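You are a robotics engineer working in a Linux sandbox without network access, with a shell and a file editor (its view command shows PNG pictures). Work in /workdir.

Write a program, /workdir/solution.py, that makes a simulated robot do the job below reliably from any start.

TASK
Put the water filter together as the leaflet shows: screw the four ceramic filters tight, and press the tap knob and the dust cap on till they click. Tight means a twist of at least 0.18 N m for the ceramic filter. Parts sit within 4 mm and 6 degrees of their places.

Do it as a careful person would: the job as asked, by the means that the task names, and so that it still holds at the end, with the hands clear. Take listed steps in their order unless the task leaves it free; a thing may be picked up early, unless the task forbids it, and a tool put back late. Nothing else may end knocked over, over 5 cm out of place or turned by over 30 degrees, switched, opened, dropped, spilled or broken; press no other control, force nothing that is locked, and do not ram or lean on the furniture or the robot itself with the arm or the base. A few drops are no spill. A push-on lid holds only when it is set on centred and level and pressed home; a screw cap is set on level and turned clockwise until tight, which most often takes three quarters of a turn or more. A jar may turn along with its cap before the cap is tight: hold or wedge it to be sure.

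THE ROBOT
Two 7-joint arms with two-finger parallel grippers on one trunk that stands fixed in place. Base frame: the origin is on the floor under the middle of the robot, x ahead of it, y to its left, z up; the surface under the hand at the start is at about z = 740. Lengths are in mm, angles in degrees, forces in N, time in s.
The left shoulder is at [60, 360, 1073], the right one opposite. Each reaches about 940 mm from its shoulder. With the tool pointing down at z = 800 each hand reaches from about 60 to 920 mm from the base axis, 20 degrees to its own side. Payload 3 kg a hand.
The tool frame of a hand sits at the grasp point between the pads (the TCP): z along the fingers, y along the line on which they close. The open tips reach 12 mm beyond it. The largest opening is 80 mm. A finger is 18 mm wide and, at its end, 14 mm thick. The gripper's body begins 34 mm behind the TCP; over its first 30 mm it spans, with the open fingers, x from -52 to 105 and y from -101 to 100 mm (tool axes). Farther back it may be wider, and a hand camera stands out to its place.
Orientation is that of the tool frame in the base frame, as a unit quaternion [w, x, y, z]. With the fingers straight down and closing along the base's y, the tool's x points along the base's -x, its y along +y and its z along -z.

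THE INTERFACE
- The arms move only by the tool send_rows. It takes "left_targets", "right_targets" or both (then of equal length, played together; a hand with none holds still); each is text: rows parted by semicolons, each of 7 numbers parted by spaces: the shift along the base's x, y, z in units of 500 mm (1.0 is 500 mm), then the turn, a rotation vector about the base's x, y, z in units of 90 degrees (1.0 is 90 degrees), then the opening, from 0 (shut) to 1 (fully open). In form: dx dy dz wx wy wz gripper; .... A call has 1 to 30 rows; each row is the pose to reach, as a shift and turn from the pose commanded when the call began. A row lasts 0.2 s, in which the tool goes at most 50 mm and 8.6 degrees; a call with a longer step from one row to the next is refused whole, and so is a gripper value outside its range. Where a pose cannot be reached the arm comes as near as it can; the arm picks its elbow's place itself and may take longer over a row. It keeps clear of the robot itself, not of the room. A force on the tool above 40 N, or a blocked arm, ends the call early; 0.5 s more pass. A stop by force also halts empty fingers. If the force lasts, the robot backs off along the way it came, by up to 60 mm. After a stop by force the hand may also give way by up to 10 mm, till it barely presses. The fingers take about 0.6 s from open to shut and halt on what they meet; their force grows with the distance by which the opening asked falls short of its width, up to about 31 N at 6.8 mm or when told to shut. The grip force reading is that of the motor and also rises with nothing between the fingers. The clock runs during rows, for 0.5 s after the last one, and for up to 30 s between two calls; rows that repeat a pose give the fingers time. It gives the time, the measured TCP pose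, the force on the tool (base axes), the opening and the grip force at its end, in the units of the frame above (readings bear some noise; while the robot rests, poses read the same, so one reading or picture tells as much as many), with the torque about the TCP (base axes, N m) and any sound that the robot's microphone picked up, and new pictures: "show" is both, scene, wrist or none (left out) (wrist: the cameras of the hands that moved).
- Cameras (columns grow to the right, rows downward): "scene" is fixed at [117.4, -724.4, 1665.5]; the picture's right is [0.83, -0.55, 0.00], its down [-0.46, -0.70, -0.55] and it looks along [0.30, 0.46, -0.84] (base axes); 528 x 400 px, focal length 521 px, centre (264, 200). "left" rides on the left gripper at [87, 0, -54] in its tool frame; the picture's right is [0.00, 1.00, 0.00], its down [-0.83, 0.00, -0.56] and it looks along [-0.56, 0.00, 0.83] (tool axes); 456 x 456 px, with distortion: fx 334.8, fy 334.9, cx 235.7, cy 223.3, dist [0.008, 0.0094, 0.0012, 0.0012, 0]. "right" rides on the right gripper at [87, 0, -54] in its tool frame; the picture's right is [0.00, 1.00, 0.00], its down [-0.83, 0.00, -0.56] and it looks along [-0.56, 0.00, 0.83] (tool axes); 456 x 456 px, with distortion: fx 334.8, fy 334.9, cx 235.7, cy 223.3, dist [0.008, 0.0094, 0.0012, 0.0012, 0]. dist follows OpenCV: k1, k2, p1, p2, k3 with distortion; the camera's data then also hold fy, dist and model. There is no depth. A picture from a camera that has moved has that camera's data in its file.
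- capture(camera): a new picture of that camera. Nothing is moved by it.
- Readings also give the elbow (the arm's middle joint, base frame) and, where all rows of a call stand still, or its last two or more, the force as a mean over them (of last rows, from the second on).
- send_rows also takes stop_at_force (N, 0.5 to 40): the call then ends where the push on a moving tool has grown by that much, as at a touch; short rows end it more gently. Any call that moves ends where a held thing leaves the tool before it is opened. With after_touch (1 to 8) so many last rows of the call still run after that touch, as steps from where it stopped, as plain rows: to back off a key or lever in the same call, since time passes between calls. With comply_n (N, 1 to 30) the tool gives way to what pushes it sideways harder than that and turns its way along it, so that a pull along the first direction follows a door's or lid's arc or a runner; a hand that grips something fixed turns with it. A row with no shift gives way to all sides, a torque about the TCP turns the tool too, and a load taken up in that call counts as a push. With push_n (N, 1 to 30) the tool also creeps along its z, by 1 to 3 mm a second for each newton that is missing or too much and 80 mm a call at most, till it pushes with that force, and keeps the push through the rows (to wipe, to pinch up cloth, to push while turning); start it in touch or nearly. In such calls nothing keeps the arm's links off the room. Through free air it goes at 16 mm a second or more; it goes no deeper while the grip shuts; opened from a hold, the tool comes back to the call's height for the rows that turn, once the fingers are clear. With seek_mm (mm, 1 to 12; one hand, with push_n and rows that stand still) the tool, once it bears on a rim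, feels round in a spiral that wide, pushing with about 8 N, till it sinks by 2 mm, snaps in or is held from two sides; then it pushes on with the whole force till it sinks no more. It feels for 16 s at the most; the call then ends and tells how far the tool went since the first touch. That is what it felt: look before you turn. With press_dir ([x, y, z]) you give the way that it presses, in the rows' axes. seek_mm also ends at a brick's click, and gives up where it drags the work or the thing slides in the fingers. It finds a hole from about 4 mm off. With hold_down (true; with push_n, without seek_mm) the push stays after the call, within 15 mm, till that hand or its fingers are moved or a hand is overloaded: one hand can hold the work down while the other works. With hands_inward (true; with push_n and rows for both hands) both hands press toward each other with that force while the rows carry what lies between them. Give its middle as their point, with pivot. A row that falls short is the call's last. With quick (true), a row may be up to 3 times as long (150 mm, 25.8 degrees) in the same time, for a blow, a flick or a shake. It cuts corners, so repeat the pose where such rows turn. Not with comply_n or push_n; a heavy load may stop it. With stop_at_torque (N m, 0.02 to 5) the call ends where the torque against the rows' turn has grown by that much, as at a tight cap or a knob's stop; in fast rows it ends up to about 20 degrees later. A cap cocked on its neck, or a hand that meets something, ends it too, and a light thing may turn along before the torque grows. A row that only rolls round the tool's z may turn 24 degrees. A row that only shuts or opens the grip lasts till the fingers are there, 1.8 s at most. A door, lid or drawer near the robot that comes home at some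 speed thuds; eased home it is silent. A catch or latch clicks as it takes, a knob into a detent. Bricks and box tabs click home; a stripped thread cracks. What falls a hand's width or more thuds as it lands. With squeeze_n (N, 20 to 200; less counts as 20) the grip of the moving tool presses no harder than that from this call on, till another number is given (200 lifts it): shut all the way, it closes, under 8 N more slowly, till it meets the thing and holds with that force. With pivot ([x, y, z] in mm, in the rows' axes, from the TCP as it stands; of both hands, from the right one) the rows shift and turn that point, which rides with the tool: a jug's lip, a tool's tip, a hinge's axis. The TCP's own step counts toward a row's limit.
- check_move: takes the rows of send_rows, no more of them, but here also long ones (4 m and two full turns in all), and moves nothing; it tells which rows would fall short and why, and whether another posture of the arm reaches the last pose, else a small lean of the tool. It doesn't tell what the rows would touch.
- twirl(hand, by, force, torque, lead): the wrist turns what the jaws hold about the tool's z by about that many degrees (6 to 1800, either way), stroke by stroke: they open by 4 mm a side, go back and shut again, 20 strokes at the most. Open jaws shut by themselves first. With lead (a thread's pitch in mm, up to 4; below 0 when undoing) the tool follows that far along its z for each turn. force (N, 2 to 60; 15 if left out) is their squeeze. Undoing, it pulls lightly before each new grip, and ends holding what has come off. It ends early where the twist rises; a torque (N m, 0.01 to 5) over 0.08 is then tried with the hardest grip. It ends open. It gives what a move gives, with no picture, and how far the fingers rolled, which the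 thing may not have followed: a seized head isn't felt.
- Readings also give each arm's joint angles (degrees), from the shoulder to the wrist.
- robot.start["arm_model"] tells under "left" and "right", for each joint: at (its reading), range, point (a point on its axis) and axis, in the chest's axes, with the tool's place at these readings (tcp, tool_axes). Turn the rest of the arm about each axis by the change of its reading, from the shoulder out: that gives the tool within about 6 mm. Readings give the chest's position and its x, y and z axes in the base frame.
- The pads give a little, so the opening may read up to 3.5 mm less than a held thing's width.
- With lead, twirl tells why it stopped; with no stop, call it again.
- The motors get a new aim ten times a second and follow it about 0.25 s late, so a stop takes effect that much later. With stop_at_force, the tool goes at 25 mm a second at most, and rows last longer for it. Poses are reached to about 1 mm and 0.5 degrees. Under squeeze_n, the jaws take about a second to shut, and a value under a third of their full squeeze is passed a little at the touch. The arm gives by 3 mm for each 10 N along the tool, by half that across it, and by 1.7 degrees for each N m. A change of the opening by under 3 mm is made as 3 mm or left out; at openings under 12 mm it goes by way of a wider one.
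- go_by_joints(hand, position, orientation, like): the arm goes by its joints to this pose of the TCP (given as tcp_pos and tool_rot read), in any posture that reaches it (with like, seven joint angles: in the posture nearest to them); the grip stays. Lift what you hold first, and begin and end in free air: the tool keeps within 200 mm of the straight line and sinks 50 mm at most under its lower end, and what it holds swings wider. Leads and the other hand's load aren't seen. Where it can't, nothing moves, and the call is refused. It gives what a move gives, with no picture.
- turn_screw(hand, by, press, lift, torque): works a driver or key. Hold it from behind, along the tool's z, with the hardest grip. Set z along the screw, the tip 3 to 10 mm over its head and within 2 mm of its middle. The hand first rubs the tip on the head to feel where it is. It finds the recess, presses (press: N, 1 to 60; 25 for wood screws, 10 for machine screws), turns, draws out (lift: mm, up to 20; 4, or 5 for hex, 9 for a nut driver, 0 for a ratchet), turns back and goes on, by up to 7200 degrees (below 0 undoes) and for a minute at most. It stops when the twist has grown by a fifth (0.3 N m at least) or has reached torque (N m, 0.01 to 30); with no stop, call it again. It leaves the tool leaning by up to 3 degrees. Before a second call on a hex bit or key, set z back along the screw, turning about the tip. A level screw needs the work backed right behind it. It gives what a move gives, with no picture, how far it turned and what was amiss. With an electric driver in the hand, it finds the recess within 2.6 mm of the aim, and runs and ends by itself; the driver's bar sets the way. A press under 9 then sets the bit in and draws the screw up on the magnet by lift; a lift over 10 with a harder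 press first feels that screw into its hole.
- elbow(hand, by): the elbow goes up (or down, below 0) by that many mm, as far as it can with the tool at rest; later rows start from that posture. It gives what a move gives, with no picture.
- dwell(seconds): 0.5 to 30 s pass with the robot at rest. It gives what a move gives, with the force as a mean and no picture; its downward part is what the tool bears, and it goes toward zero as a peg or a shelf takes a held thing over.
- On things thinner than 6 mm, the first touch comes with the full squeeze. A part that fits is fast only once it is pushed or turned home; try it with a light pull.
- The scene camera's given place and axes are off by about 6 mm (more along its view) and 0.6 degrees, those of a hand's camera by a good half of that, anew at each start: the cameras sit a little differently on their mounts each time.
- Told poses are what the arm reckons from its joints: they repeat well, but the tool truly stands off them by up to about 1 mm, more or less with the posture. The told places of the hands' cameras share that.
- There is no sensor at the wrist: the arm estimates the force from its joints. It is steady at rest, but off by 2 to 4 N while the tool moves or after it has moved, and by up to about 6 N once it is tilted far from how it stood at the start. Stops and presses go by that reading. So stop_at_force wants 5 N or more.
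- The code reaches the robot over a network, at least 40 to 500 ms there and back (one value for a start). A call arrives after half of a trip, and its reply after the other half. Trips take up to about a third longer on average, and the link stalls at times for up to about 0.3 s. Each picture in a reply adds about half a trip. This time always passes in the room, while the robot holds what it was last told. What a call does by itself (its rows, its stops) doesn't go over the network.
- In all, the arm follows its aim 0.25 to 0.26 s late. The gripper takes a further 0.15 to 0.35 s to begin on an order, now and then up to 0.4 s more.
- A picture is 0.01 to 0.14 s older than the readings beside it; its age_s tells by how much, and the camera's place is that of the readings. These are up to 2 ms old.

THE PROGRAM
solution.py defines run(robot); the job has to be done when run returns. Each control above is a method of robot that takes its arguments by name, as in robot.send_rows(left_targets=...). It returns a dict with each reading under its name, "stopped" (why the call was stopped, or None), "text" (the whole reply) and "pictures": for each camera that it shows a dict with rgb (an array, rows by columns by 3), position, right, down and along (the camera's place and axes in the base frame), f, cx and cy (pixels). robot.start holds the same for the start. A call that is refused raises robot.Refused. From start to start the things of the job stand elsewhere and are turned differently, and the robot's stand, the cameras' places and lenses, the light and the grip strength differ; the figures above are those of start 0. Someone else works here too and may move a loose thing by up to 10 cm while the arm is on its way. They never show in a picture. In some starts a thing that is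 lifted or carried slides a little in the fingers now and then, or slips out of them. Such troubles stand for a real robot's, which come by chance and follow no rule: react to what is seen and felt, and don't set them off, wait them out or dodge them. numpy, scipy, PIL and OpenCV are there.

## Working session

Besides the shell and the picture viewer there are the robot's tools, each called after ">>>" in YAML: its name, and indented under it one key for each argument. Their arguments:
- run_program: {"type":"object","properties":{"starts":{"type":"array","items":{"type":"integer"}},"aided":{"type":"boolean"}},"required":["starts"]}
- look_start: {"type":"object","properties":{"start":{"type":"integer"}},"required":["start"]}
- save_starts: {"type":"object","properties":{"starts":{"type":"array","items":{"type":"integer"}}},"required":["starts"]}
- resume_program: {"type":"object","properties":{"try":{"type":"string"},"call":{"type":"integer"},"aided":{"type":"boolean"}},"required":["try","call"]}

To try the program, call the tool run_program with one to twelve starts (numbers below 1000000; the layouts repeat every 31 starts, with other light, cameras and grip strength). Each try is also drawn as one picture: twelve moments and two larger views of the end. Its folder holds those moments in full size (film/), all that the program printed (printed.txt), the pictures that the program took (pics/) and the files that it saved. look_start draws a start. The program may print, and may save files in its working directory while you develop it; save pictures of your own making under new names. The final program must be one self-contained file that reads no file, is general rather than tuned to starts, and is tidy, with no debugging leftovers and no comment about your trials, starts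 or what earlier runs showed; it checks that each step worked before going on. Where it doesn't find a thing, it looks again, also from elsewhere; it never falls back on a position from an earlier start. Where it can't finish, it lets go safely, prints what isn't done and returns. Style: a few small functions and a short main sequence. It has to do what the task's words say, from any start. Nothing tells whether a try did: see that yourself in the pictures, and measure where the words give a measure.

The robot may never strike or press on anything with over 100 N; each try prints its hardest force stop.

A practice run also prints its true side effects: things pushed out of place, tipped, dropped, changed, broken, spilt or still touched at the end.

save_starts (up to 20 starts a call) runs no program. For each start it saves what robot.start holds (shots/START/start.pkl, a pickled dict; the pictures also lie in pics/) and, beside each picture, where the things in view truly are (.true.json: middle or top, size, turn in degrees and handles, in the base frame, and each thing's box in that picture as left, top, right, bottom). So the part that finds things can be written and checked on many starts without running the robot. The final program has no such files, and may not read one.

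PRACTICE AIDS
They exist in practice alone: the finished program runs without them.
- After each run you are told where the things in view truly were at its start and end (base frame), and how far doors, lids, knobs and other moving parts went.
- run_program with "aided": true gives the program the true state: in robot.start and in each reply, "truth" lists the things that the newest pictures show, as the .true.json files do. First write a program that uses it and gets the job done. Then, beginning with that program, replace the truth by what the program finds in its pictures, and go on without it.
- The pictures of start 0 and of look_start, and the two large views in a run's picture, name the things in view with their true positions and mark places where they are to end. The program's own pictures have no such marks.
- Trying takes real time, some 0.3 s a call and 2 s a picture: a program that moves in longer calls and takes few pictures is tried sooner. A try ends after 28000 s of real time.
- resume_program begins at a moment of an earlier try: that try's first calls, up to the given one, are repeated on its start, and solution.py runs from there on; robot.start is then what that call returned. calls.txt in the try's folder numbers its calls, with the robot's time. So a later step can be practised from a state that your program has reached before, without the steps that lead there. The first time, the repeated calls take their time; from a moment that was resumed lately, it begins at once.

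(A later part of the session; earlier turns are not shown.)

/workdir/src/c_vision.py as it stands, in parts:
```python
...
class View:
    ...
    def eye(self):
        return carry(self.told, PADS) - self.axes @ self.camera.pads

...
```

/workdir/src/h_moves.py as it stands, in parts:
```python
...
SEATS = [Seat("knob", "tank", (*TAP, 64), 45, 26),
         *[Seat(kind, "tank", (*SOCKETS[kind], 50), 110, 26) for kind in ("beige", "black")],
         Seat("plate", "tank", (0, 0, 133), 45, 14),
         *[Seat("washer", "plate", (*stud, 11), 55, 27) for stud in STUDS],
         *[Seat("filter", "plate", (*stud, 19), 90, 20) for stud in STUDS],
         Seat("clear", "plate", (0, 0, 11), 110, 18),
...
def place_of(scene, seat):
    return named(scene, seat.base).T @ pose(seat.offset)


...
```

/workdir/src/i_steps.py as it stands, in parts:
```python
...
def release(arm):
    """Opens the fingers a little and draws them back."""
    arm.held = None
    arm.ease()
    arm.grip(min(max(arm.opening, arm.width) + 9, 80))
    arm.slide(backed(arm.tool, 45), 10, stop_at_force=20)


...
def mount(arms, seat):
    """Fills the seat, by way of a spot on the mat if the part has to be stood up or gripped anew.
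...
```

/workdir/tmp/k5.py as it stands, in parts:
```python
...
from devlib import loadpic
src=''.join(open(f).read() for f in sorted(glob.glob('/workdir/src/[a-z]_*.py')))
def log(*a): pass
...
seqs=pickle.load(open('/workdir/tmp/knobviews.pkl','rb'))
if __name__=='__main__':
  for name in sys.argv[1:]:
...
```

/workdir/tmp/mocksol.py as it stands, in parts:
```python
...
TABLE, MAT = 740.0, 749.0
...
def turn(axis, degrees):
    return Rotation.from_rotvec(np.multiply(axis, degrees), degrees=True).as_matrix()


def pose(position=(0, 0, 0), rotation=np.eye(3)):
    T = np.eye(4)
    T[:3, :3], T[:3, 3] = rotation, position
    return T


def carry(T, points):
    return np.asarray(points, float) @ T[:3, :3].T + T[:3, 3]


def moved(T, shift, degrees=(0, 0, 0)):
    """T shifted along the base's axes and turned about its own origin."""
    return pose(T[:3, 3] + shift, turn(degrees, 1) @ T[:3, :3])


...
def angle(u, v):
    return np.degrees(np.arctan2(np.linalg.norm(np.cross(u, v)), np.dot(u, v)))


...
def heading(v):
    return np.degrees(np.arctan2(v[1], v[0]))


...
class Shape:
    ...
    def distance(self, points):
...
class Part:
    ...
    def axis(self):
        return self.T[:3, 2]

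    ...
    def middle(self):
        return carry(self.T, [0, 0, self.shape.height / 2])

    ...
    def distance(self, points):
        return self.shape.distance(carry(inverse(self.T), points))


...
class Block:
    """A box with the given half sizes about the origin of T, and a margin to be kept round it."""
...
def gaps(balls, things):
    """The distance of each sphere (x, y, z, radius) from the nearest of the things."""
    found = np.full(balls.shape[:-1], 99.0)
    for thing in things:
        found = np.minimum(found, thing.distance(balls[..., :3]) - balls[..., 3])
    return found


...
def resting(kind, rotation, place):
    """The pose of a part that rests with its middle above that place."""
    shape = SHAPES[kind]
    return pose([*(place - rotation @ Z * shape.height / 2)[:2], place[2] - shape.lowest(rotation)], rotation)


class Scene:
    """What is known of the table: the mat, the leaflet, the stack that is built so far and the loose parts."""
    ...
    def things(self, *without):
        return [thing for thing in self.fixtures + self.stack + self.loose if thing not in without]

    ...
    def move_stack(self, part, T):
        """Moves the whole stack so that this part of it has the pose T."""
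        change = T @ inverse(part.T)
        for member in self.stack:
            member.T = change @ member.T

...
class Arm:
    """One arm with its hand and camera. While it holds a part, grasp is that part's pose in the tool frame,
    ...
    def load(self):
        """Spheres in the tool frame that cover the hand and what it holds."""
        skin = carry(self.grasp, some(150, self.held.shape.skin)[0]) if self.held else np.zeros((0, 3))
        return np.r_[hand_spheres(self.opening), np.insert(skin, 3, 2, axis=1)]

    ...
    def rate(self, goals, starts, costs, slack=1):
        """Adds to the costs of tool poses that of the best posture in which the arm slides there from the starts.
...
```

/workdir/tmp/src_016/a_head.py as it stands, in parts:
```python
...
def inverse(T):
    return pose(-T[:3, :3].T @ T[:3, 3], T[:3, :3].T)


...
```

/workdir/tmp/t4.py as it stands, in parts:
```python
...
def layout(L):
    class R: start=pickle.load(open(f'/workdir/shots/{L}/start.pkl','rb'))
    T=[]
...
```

View /workdir/tmp/a.png

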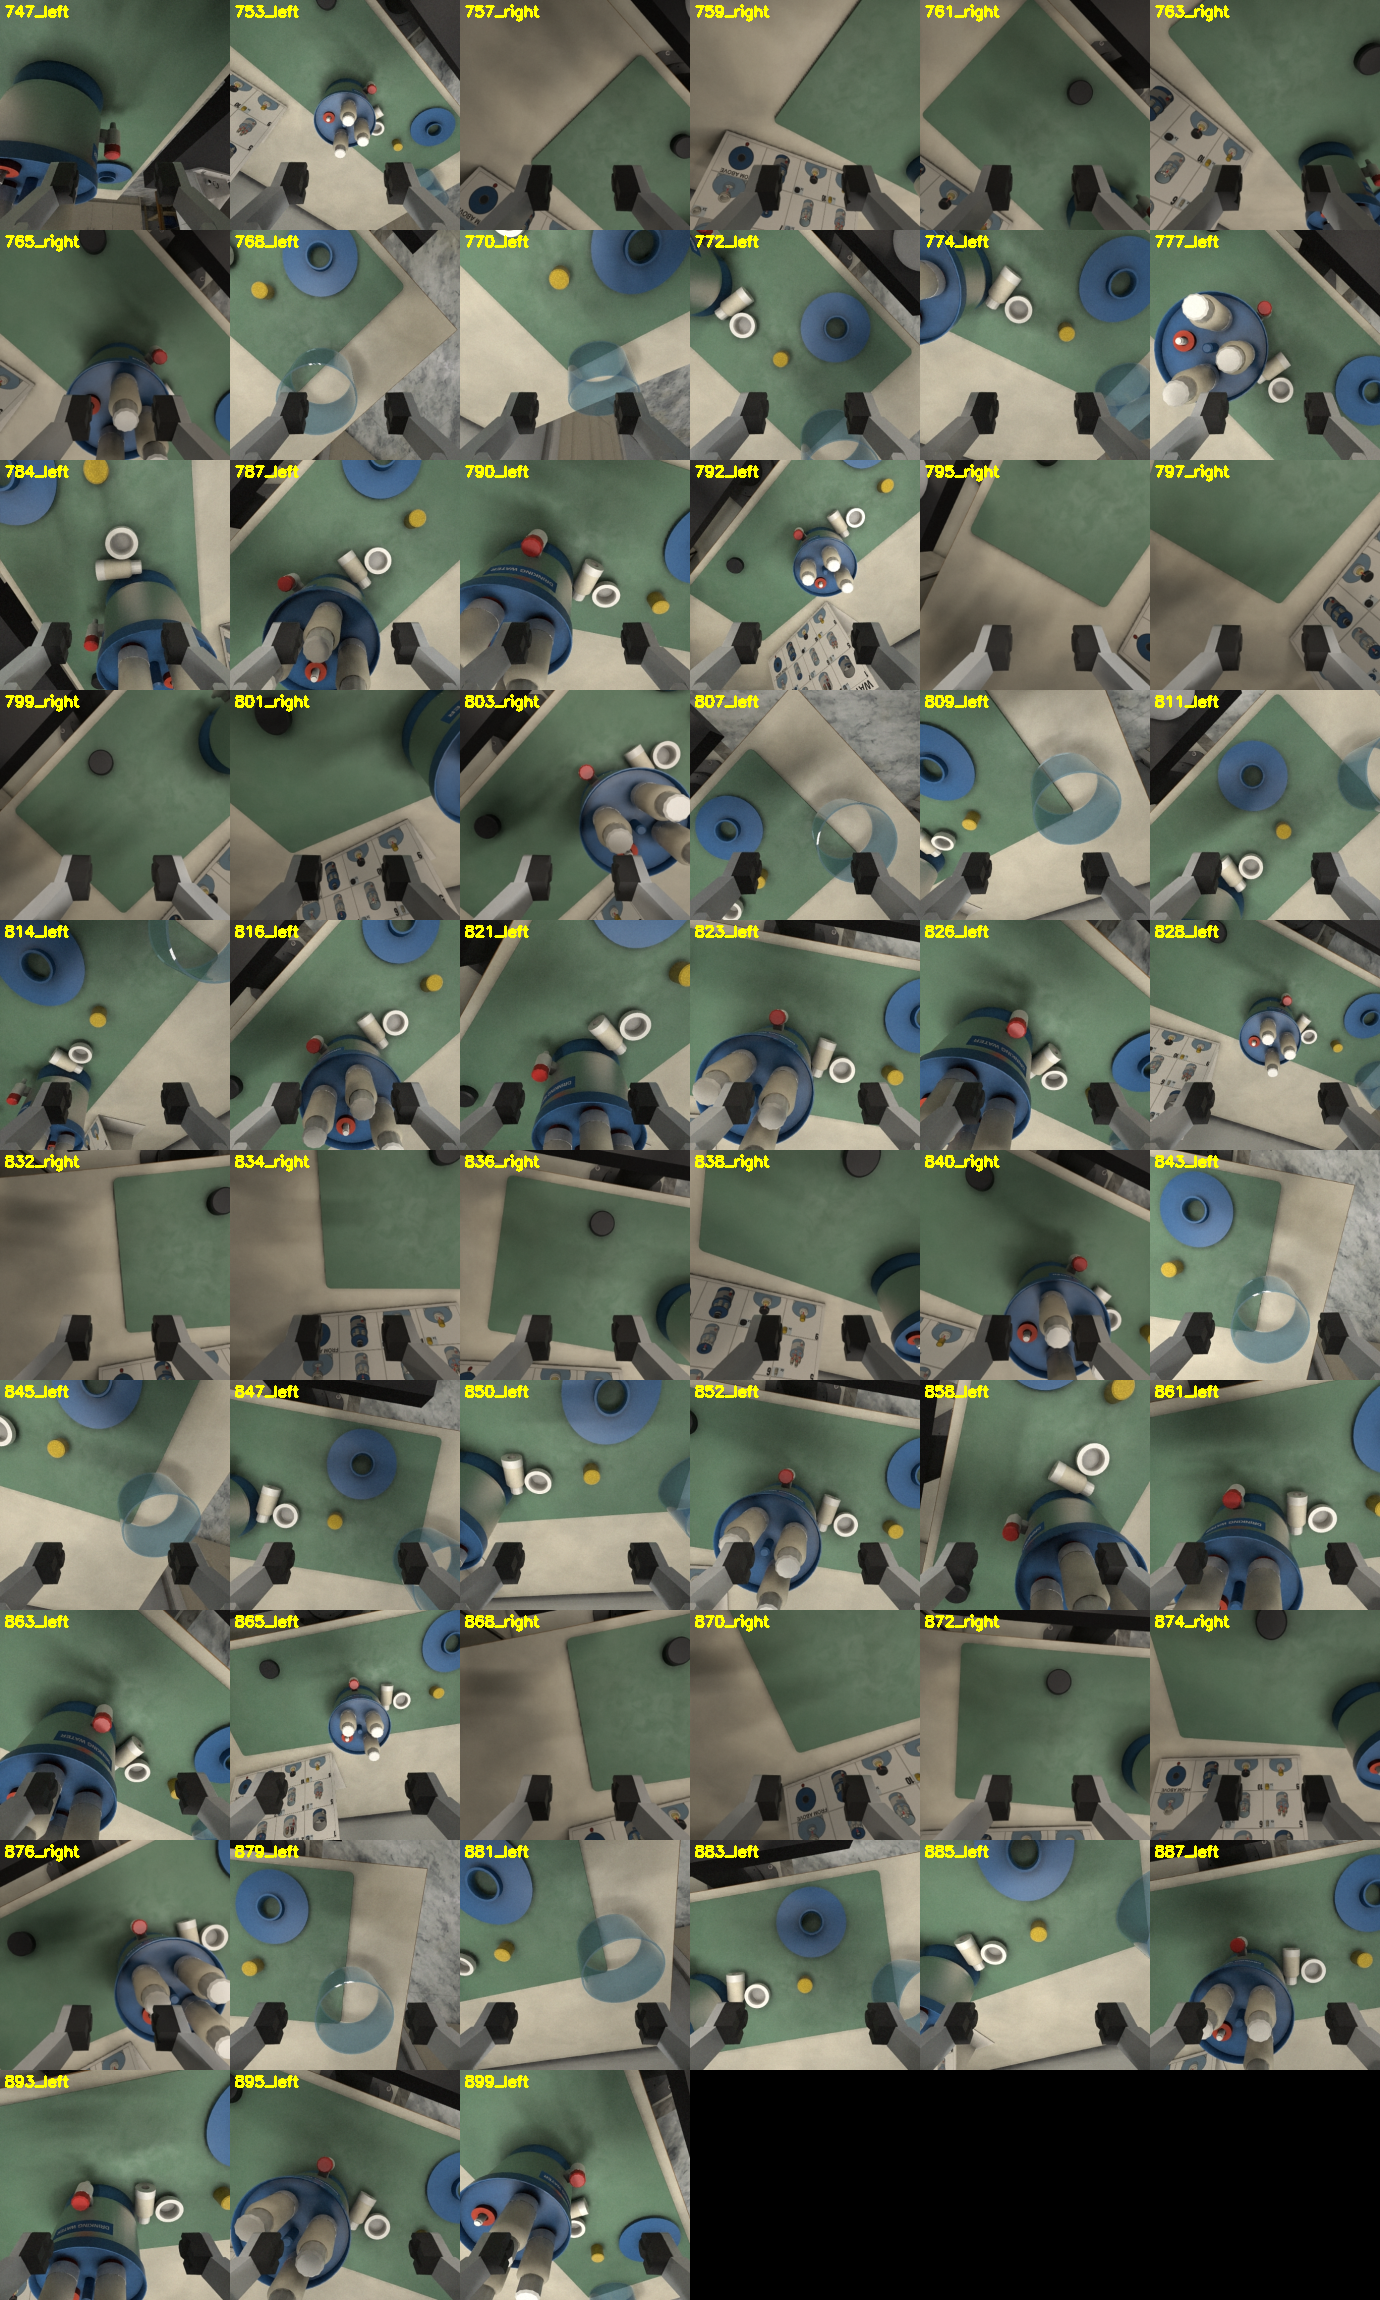

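```bash
cd /workdir; export OMP_NUM_THREADS=1 OPENBLAS_NUM_THREADS=1; cat > tmp/hem.py <<'EOF'
"""kinematic test of mount() for hemmed-in parts: python hem.py case..."""
import sys,glob,pickle,time,os
import numpy as np
src=''.join(open(f).read() for f in sorted(glob.glob(os.environ.get('SRC','/workdir/src')+'/[a-z]_*.py')))
VERB=os.environ.get('V')
def log(*a):
    if VERB: print('    ',*a)
exec(src)
np.set_printoptions(suppress=True,linewidth=170,precision=1)
class Done(Exception): pass
def build(L,axis,yaw,seat_index,mat=None):
    class R: start=pickle.load(open(f'/workdir/shots/{L}/start.pkl','rb'))
    sc=Scene();sc.stack=[Part('tank',pose([*axis,MAT],turn(Z,yaw)))];mat=mat or axis
    foot=mat[0]-60+180+45;n=np.array([-.866,0,.5]);sc.fixtures=[Block(pose([foot,-310,TABLE],np.c_[-Y,np.cross(n,-Y),n])@pose([0,140,-98]),[225,180,100])]
    sc.mat=Block(pose([mat[0]-60,mat[1],TABLE]),[180,460,9])
    for seat in SEATS[:seat_index]: sc.stack.append(Part(seat.kind,place_of(sc,seat)))
    arms=Arm(R,'right',sc),Arm(R,'left',sc);arms[0].other,arms[1].other=arms[1],arms[0]
    for a in arms:
        a.tool=a.berth;c,q=a.rate(a.berth[None],a.berth[None],np.zeros(1));a.q=q[0]
    return sc,arms
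def put(sc,kind,xy,lying=None):
    p=Part(kind,resting(kind,np.eye(3) if lying is None else turn(Z,lying)@turn(Y,90),np.r_[xy,MAT]))
    return p
def case(name):
    if name.startswith('324'):
        sc,arms=build(14,(489,71),180-11,11);seat=SEATS[11]
        sc.loose=[put(sc,'filter',(391,183),3) if name=='324a' else put(sc,'filter',(465,168),-9),put(sc,'cup',(463,208) if name=='324a' else (482,214)),put(sc,'plug',(475,323)),put(sc,'lid',(342,360)),put(sc,'clear',(534,550)),put(sc,'cap',(320,-169))]
        return sc,arms,seat
    if name.startswith('323'):
        sc,arms=build(13,(480.5,60),180,0,(540,120));seat=SEATS[0]
        sc.loose=[put(sc,'knob',(389,71),int(name[4:])),put(sc,'black',(336,62)),put(sc,'beige',(316,4)),put(sc,'plate',(645,386)),put(sc,'cup',(383,204)),put(sc,'lid',(383,427)),put(sc,'filter',(426,-55),111),put(sc,'filter',(525,-125),163),put(sc,'washer',(568,-21)),put(sc,'washer',(315,-153)),put(sc,'cap',(330,-90))]
        return sc,arms,seat
    rng=np.random.default_rng(int(name));i=rng.choice([0,0,0,1,4,7,8,11,11,11,14,15,16]);seat=SEATS[i]
    sc,arms=build(int(name)%31,(rng.uniform(480,590),rng.uniform(-80,120)),rng.choice([180,180,180,90,-90]),i)
    tank=sc.stack[0]
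    def drop(kind,centre,lo,hi,want):
        for _ in range(999):
            lying=rng.uniform(0,360) if kind in('knob','filter') or kind in('plug','beige') and rng.random()<.6 else None
            a=rng.uniform(0,360) if rng.random()<.7 or not want else heading(tank.T[:,0])+rng.uniform(-20,20)
            p=put(sc,kind,centre+rng.uniform(lo,hi)*(turn(Z,a)@X)[:2],lying);sk=np.insert(carry(p.T,p.shape.skin),3,0,axis=1)
            if gaps(sk,sc.things()).min()>1 and sc.mat.distance(p.middle*[1,1,0]+745*Z)<0: sc.loose.append(p);return p
    p=drop(seat.kind,tank.T[:2,3],85,150,True)
    later=[s.kind for s in SEATS[i+1:] if s.kind!=seat.kind]
    for k in rng.permutation(sorted(set(later)))[:rng.integers(0,4)]: drop(str(k),p.middle[:2],40,150,False)
    return sc,arms,seat
ACT=[]
def preview(*a): return []
def take(plan):
    arm,part=plan.arm,plan.part;arm.scene.loose.remove(part);arm.held,arm.grasp,arm.width,arm.tool=part,inverse(plan.grip),plan.width,part.T@plan.grip
def check_grasp(*a): pass
def insert(*a): raise Done
fasten=insert
def set_down(arm,put):
    part=arm.held;arm.held=None;part.T,part.detours=put.target,part.detours+1;arm.scene.loose.append(part);ACT.append('move '+part.kind)
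def slide(arm,goal,step=25,**o):
    if not arm.held and o.get('stop_at_force') and arm.asked==0:
        way=goal[:3,3]-arm.tool[:3,3]
        if abs(way[2])<1:
            tip=carry(arm.tool,9*Z);d=np.linalg.norm(way);sc=arm.scene
            def touch(p):
                for s in np.arange(0,d,2):
                    if p.distance(tip+s*way/d)<11: return s
                return d
            p=min(sc.loose+sc.stack[:1],key=touch);s=d-touch(p)
            if p in sc.loose: p.T=moved(p.T,s*way/d)
            else: sc.move_stack(p,moved(p.T,s*way/d))
            ACT.append('push %s %d@%d s%d'%(p.kind,s,angle(way,p.axis),angle(arm.tool[:3,2],-Z)))
    arm.tool=goal
def travel(arm,goal,q): arm.tool=goal
def grip(arm,o): arm.asked=o
Arm.slide,Arm.travel,Arm.grip,Arm.park,Arm.view=slide,travel,grip,lambda a:0,lambda a:0
def one(name):
    sc,arms,seat=case(name);p=sc.loose[0];t0=time.time();ACT.clear();tank=sc.stack[0];r=carry(inverse(tank.T),p.middle)
    head='%s %s r%d az%d %s n%s'%(name,p.kind,np.hypot(*r[:2]),heading(r),'up' if p.axis[2]>.6 else 'ax%d'%angle(p.axis,(p.middle-tank.middle)*[1,1,0]),[q.kind for q in sc.loose[1:4]])
    res='FAIL'
    for sc.mishaps in range(8):
        n=len(ACT)
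        try: mount(arms,seat)
        except Done: res='ok';break
        except Trouble as e:
            if len(ACT)==n: break
    print(res,head,'m%d'%sc.mishaps,ACT,'%ds'%(time.time()-t0),flush=True)
if __name__=='__main__':
    for name in sys.argv[1:]: one(name)
EOF
(timeout 280 python tmp/hem.py 324a 324b 323_0 323_90 $(seq 0 19) > tmp/o1.txt 2>&1 &  timeout 280 python tmp/hem.py 323_180 323_45 $(seq 20 45) > tmp/o2.txt 2>&1; wait); cat tmp/o1.txt tmp/o2.txt
```

```text
ok 324a filter r148 az-37 ax128 n['cup', 'plug', 'lid'] m0 ['move filter', 'move filter'] 10s
FAIL 324b filter r99 az-65 ax112 n['cup', 'plug', 'lid'] m0 [] 5s
FAIL 323_0 knob r92 az-6 ax173 n['black', 'beige', 'plate'] m0 [] 3s
FAIL 323_90 knob r92 az-6 ax83 n['black', 'beige', 'plate'] m0 [] 2s
FAIL 0 plug r132 az4 ax161 n['cap'] m0 [] 6s
ok 1 filter r138 az-27 ax170 n[] m0 ['move filter', 'move filter'] 8s
ok 2 cup r132 az36 up n[] m0 [] 2s
ok 3 cup r113 az-146 up n['plug'] m0 [] 2s
ok 4 filter r137 az-134 ax106 n[] m0 ['move filter', 'move filter'] 9s
ok 5 filter r128 az-92 ax126 n['cap', 'clear', 'cup'] m0 ['move filter', 'move filter'] 11s
ok 6 washer r129 az-61 up n['cup', 'plug', 'filter'] m0 [] 0s
ok 7 cap r141 az18 up n[] m0 [] 1s
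ok 8 filter r137 az-110 ax22 n['clear'] m0 ['move clear', 'move filter'] 9s
ok 9 washer r144 az8 up n[] m0 [] 1s
ok 10 cup r112 az33 up n['plug', 'cap'] m0 [] 1s
FAIL 11 knob r108 az4 ax138 n['lid', 'washer', 'cup'] m0 [] 2s
ok 12 filter r128 az-97 ax18 n['lid'] m0 ['move filter'] 4s
ok 13 plug r137 az-8 up n['cap'] m0 [] 2s
ok 14 knob r134 az-72 ax112 n['cup', 'cap'] m0 ['move knob'] 3s
ok 15 cap r114 az-6 up n[] m1 ['push cap 113@90 s45'] 10s
ok 16 filter r147 az68 ax1 n[] m0 ['move filter'] 3s
ok 17 filter r121 az-103 ax101 n['cup', 'cap', 'lid'] m1 ['push filter 63@0 s45', 'move cup', 'move filter'] 19s
FAIL 323_180 knob r92 az-6 ax6 n['black', 'beige', 'plate'] m0 [] 2s
FAIL 323_45 knob r92 az-6 ax128 n['black', 'beige', 'plate'] m0 [] 2s
ok 20 plug r102 az50 up n['cap'] m0 [] 1s
ok 21 beige r128 az-19 up n['clear'] m0 [] 0s
ok 22 cup r149 az-14 up n['cap', 'plug'] m0 [] 1s
ok 23 knob r98 az-142 ax93 n[] m1 ['push knob 113@180 s29'] 3s
ok 24 washer r122 az23 up n['cap'] m0 [] 1s
ok 25 filter r149 az-110 ax62 n[] m0 ['move filter'] 1s
ok 26 plug r126 az1 up n['cap'] m0 [] 1s
FAIL 27 knob r111 az-110 ax91 n['filter', 'beige'] m1 ['push knob 12@179 s29'] 4s
ok 28 filter r141 az-151 ax106 n['cap'] m0 ['move cap', 'move filter', 'move filter'] 20s
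ok 29 cap r125 az103 up n[] m0 [] 0s
ok 30 knob r106 az14 ax18 n['cup', 'washer', 'plate'] m0 [] 1s
ok 31 filter r112 az-11 ax95 n['lid'] m1 ['push filter 38@180 s45', 'move filter', 'move filter'] 15s
ok 32 plug r128 az18 ax48 n['cap'] m0 ['move plug'] 6s
ok 33 plug r120 az92 ax60 n['cap'] m2 ['move plug', 'move plug', 'move plug', 'move plug', 'move plug', 'move plug', 'move plug', 'move plug', 'move plug', 'move plug', 'move plug'] 96s
ok 34 knob r142 az103 ax49 n['cap'] m0 [] 0s
ok 35 knob r114 az-179 ax19 n['cap'] m0 [] 0s
ok 36 washer r118 az65 up n['clear', 'filter'] m0 ['move clear'] 8s
ok 37 knob r148 az72 ax90 n['plate', 'beige', 'cap'] m0 ['move beige', 'move plate', 'move knob'] 12s
ok 38 beige r139 az-18 up n['plug', 'washer', 'filter'] m0 [] 0s
ok 39 cap r136 az28 up n[] m0 [] 1s
ok 40 filter r115 az-117 ax49 n['plug', 'cup', 'cap'] m0 ['move filter'] 3s
ok 41 filter r118 az-6 ax33 n['plug', 'clear'] m0 ['move clear', 'move clear', 'move filter'] 27s
ok 42 knob r109 az72 ax120 n[] m0 ['move knob'] 4s
ok 43 filter r133 az-9 ax138 n['clear', 'cup', 'cap'] m0 ['move clear', 'move filter', 'move filter'] 16s
ok 44 filter r147 az41 ax100 n['plug', 'clear', 'cap'] m0 ['move clear', 'move filter', 'move filter'] 19s
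ok 45 cap r135 az0 up n[] m0 [] 1s
```

```bash
cd /workdir && wc -l src/*.py && cat src/h_moves.py
```

```text
   68 src/a_head.py
  192 src/b_parts.py
  271 src/c_vision.py
   79 src/d_arm.py
  265 src/e_scene.py
  203 src/f_hand.py
   56 src/g_survey.py
  183 src/h_moves.py
  401 src/i_steps.py
 1718 total

# ---------------------------------------------------------------- planning a pick and a put

# The height on a part's axis at which the fingers take it, and its width there.
FROM_TOP = {"black": (76, 18), "beige": (76, 18), "plate": (31, 13.8), "washer": (14, 29.8), "filter": (76, 25.6),
            "clear": (86, 3.1), "lid": (24.8, 54), "cup": (27, 54), "plug": (36.5, 33), "cap": (14.5, 54)}
FROM_SIDE = {"knob": (28, 25.6), "filter": (38, 37.4), "black": (38, 39.8), "beige": (38, 39.8), "plug": (22, 33),
             "cup": (23, 54), "cap": (13, 54)}
FROM_BELOW = {"knob": (5, 14.4), "cup": (8, 54), "cap": (3, 54)}
# For lying parts in tight spots: by one end, or with the fingers turned by 90 degrees, by both ends.
AWKWARD = {"knob": [(17, 34, 90)], "plug": [(17.5, 35, 90)], "filter": [(72, 25.6, 0), (12, 37.6, 0)],
           "black": [(72, 18, 0), (12, 39.8, 0)], "beige": [(72, 18, 0), (12, 39.8, 0)]}
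Plan = collections.namedtuple("Plan", "cost arm part way grip width opening look q")
Put = collections.namedtuple("Put", "cost target hover q final")

# A seat lies at an offset from an earlier part. A part hovers over it so high, and is clear of it down to the entry height.
Seat = collections.namedtuple("Seat", "kind base offset hover entry")
SEATS = [Seat("knob", "tank", (*TAP, 64), 45, 26),
         *[Seat(kind, "tank", (*SOCKETS[kind], 50), 110, 26) for kind in ("beige", "black")],
         Seat("plate", "tank", (0, 0, 133), 45, 14),
         *[Seat("washer", "plate", (*stud, 11), 55, 27) for stud in STUDS],
         *[Seat("filter", "plate", (*stud, 19), 90, 20) for stud in STUDS],
         Seat("clear", "plate", (0, 0, 11), 110, 18),
         Seat("lid", "clear", (0, 0, 91), 45, 14),
         Seat("cup", "lid", (0, 0, 13), 45, 20),
         Seat("plug", "cup", (0, 0, 4), 50, 29),
         Seat("cap", "cup", (0, 0, 27), 45, 20)]


def backed(T, distance):
    return T @ pose([0, 0, -distance])


def spun(T, step):
    """T turned about its own z in steps of so many degrees."""
    return np.array([T @ pose(rotation=turn(Z, yaw)) for yaw in range(0, 360, step)])


def grips(part):
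    """Ways to hold the part, each as (the tool's pose in the part's frame, the width between the fingers, a cost)."""
    if part.kind in FROM_TOP and part.axis[2] > 0.6 or part.kind == "washer":
        height, width = FROM_TOP[part.kind]
        sides, slants = (-73.3, 73.3) if part.kind == "clear" else (0,), (0,) if part.kind == "filter" else (0, -12, 12, -24, 24, -36, 36)
        return [(backed(pose([0, y, height - 9], turn(Y, slant) @ DOWN), 9 + back), width, back + abs(slant) / 8)
                for y in sides for slant in slants for back in (0, 2)]
    if part.kind in FROM_BELOW and part.axis[2] < -0.6:
        height, width = FROM_BELOW[part.kind]
        return [(backed(pose([0, 0, height], turn(Y, slant) @ DOWN), back), width, back / 4 + abs(slant) / 50)
                for slant in (-145, -135, -125, 125, 135, 145) for back in (0, 4)]
    if part.kind in FROM_SIDE:
        height, width = FROM_SIDE[part.kind]
        ways = [(height, width, 0, slant, back, 0) for slant in (-72, -64, -56, 42, 48, 56, 64, 72, 90) for back in (0, 4, 7)]
        ways += [(*hold, slant, 2, 4) for hold in [(height, width, 0), *AWKWARD.get(part.kind, [])]
                 for slant in ((-90, 90) if hold[2] else (-116, -90, -64, 64, 90, 116))]
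        return [(backed(pose([0, 0, height], turn(Y, slant) @ DOWN @ turn(Z, spin)), back), width, back / 4 + cost)
                for height, width, spin, slant, back, cost in ways]
    return []


def hand_costs(arm, goals, opening, part=None, way=(0, 15, 40, 70)):
    """How crowded the open hand is at these tool poses and on its way there along its fingers."""
    balls = np.concatenate([placed(backed(goals, distance), hand_spheres(opening)) for distance in way], axis=1)
    scene, finger = arm.scene, np.tile(np.arange(balls.shape[1] // len(way)) < 2 * len(FINGER), len(way))
    sure = gaps(balls, scene.ground + scene.stack + [part] * bool(part))
    unsure = gaps(balls, [thing for thing in scene.loose + scene.fixtures if thing is not part] + arm.columns)
    return (crowding(sure[:, finger].min(1), -1, 2.5) / 2 + crowding(unsure[:, finger].min(1), 0.5, 10)
            + crowding(np.minimum(sure, unsure)[:, ~finger].min(1), 3, 20))


def pick_plans(arm, part):
    """For each way to hold the part, the best plan for this arm to take it; the cheapest first."""
    plans, best = [], {}
    rolls = range(0, 360, 15) if abs(part.axis[2]) > 0.6 else (0, 180, -12, 12, 168, 192, -24, 24, 156, 204)
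    turns = np.array([pose(rotation=turn(Z, heading(part.T[2, :2]) + roll)) for roll in rolls])
    for way, (grip, width, cost) in enumerate(grips(part)):
        goals, openings = part.T @ turns @ grip, np.minimum(width + np.array([22, 14, 8]), 80)
        costs = np.array([hand_costs(arm, goals, opening, part) + extra for opening, extra in zip(openings, (0, 0.5, 2.5))])
        costs += cost + 12 * goals[:, 2, 1] ** 2
        plans += [Plan(total + extra, arm, part, way, tool, width, opening, look, None) for look, extra in ((90, 0), (45, 3))
                  for total, tool, opening in zip(costs.min(0), turns @ grip, openings[costs.argmin(0)]) if np.isfinite(total)]
    if plans:
        costs, postures = arm.rate(np.array([part.T @ plan.grip for plan in plans]), np.array([backed(part.T @ plan.grip, plan.look) for plan in plans]),
                                   np.array([plan.cost for plan in plans]), 1 + 8 * (part.detours + arm.scene.mishaps > 0))
        for i in np.argsort(costs)[:np.isfinite(costs).sum()]:
            best.setdefault(plans[i].way, plans[i]._replace(cost=costs[i], q=postures[i]))
    return list(best.values())


def named(scene, kind):
    return next(part for part in scene.stack if part.kind == kind)


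def place_of(scene, seat):
    return named(scene, seat.base).T @ pose(seat.offset)


def free_spots(arm, part):
    """Points on the mat with room for the part around them, each with a cost. Every second time that a part
    is set down, it is rather handed over to the other arm."""
    scene, places, spots = arm.scene, np.insert(grid(20).reshape(-1, 2), 2, MAT, axis=1), []
    wanted = 520, arm.sign * (-130 if part.detours % 2 else 230)
    room = gaps(np.insert(places + 5 * Z, 3, part.shape.radius, axis=1), scene.things(part))
    inside = (scene.mat.half[:2] - np.abs(carry(inverse(scene.mat.T), places)[:, :2])).min(1) > part.shape.radius + 25
    costs = np.where(inside, crowding(room, 15, 90) + np.linalg.norm(places[:, :2] - wanted, axis=1) / 150, np.inf)
    while len(spots) < 5 and np.isfinite(costs.min()):
        spots.append((places[costs.argmin()], costs.min()))
        costs[np.linalg.norm(places - spots[-1][0], axis=1) < 70] = np.inf
    return spots


def destinations(arm, part, grip, seat):
    """Groups of poses that a part held like this could be given: the seat, standing on the mat, or lying on it.
    Each group is (poses, their costs, the height to hover at, whether this is the seat)."""
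    if seat and (part.kind != "filter" or angle(grip[:3, 2], -Z) < 8):
        yield spun(place_of(arm.scene, seat), 90 if part.kind == "plate" else 15), 0, seat.hover, True
    spots, lying = free_spots(arm, part), turn(Y, 90) @ turn(Z, -heading(grip[:3, 2]))
    for rotation, detour, possible in ((np.eye(3), 8 * (part.axis[2] > 0.6), part.kind != "knob"), (lying, 14, part.kind in FROM_SIDE)):
        if possible and spots:
            poses = [resting(part.kind, turn(Z, yaw) @ rotation, place) for place, _ in spots for yaw in range(0, 360, 30)]
            yield np.array(poses), np.repeat([cost + detour * (1 + part.detours) for _, cost in spots], 12), 50, False


def put_plan(arm, part, grip, width, seat, limit=np.inf):
    """The best place for a part that is held like this, if there is one that costs less than the limit."""
    best = Put(limit, None, None, None, False)
    for targets, costs, hover, final in destinations(arm, part, grip, seat):
        if np.min(costs) + 1 < best.cost:
            goals, opening = targets @ grip, width + 9
            if final and part.kind == "washer":  # the opening fingers must not wedge between the plate's rim and its peg
                opening += 10
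            room = hand_costs(arm, pose(1.5 * Z) @ goals, opening)
            if part is arm.held:  # the fingers may reach below it, and then let go of it a little higher
                room = np.minimum(room, hand_costs(arm, pose(4.5 * Z) @ goals, opening) + 5)
            costs = costs + np.maximum(room, hand_costs(arm, pose(hover / 2 * Z) @ goals, width, way=(0,)))
            costs, postures = arm.rate(goals, pose(hover * Z) @ goals, np.where(costs < best.cost, costs, np.inf))
            if costs.min() < best.cost:
                best = Put(costs.min(), targets[costs.argmin()], hover, postures[costs.argmin()], final)
    return best if best.hover else None


def choose(arms, parts, seat):
    """The plan, if any, to pick one of the parts and bring it nearer to the seat, or just away, at the least cost."""
    least, best = np.inf, None
    for part, arm in sorted(itertools.product(parts, arms), key=lambda pair: -pair[1].sign * pair[0].middle[1] - 2000 * (pair[0].axis[2] > 0.6)):
        for plan in pick_plans(arm, part):
            if plan.cost + 2 < least and (put := put_plan(arm, part, plan.grip, plan.width, seat, least - plan.cost)):
                least, best = plan.cost + put.cost, plan
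        if least < 8 and not arm.scene.mishaps:
            break
    if best: log("plan", best.part.kind, best.part.middle.round(), least, best.cost, best.arm.side, angle(best.grip[:3, 2], -Z), best.q.round())
    return best


def blockers(arms, parts, seat):
    """The loose parts that are in the way of the best grip on one of these."""
    scene = arms[0].scene
    loose, scene.loose = scene.loose, parts
    plan, scene.loose = choose(arms, parts, seat), loose
    if not plan:
        return []
    balls = placed(np.array([backed(plan.part.T @ plan.grip, distance) for distance in (0, 30, 70)]), hand_spheres(plan.opening))
    return [part for part in loose if part is not plan.part and gaps(balls, [part]).min() < 5]


def shoves(arm, part):
    """Ways to push the part into the open with the shut fingers, a lying one only lengthwise: the tool's poses
    at the start and at the end, and the costs."""
    scene, skin, ways = arm.scene, carry(part.T, part.shape.skin), []
    hands = [turn(Z, yaw) @ turn(Y, slant) @ DOWN for yaw in range(0, 360, 15) for slant in range(-45, 46, 15)]
    for yaw in range(0, 360, 45) if abs(part.axis[2]) > 0.6 else heading(part.axis) + np.array([0, 180]):
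        ahead = turn(Z, yaw) @ X
        behind = part.middle + ahead * (((skin - part.middle) @ ahead).min() - 22)
        tip = np.r_[behind[:2], skin[:, 2].min() + min(np.ptp(skin[:, 2]) / 2 + 2, 16)]
        starts = np.array([backed(pose(tip, hand), 9) for hand in hands])
        costs = hand_costs(arm, starts, 0, part)
        scene.loose.remove(part)
        for distance in range(25, 126, 25):
            ends, room = pose(distance * ahead) @ starts, gaps(np.insert(skin + distance * ahead, 3, 0, axis=1), scene.stack + scene.fixtures).min()
            costs = np.maximum(costs, hand_costs(arm, ends, 0, way=(0,)) + crowding(room, -3, 5))
            astray = max(scene.mat.distance(part.middle + distance * ahead - 20 * Z), 0)
            ways.append((starts, ends, costs + crowding(room, 5, 60) + astray / 3 + 1500 / distance))
        scene.loose.append(part)
    return map(np.concatenate, zip(*ways))
```

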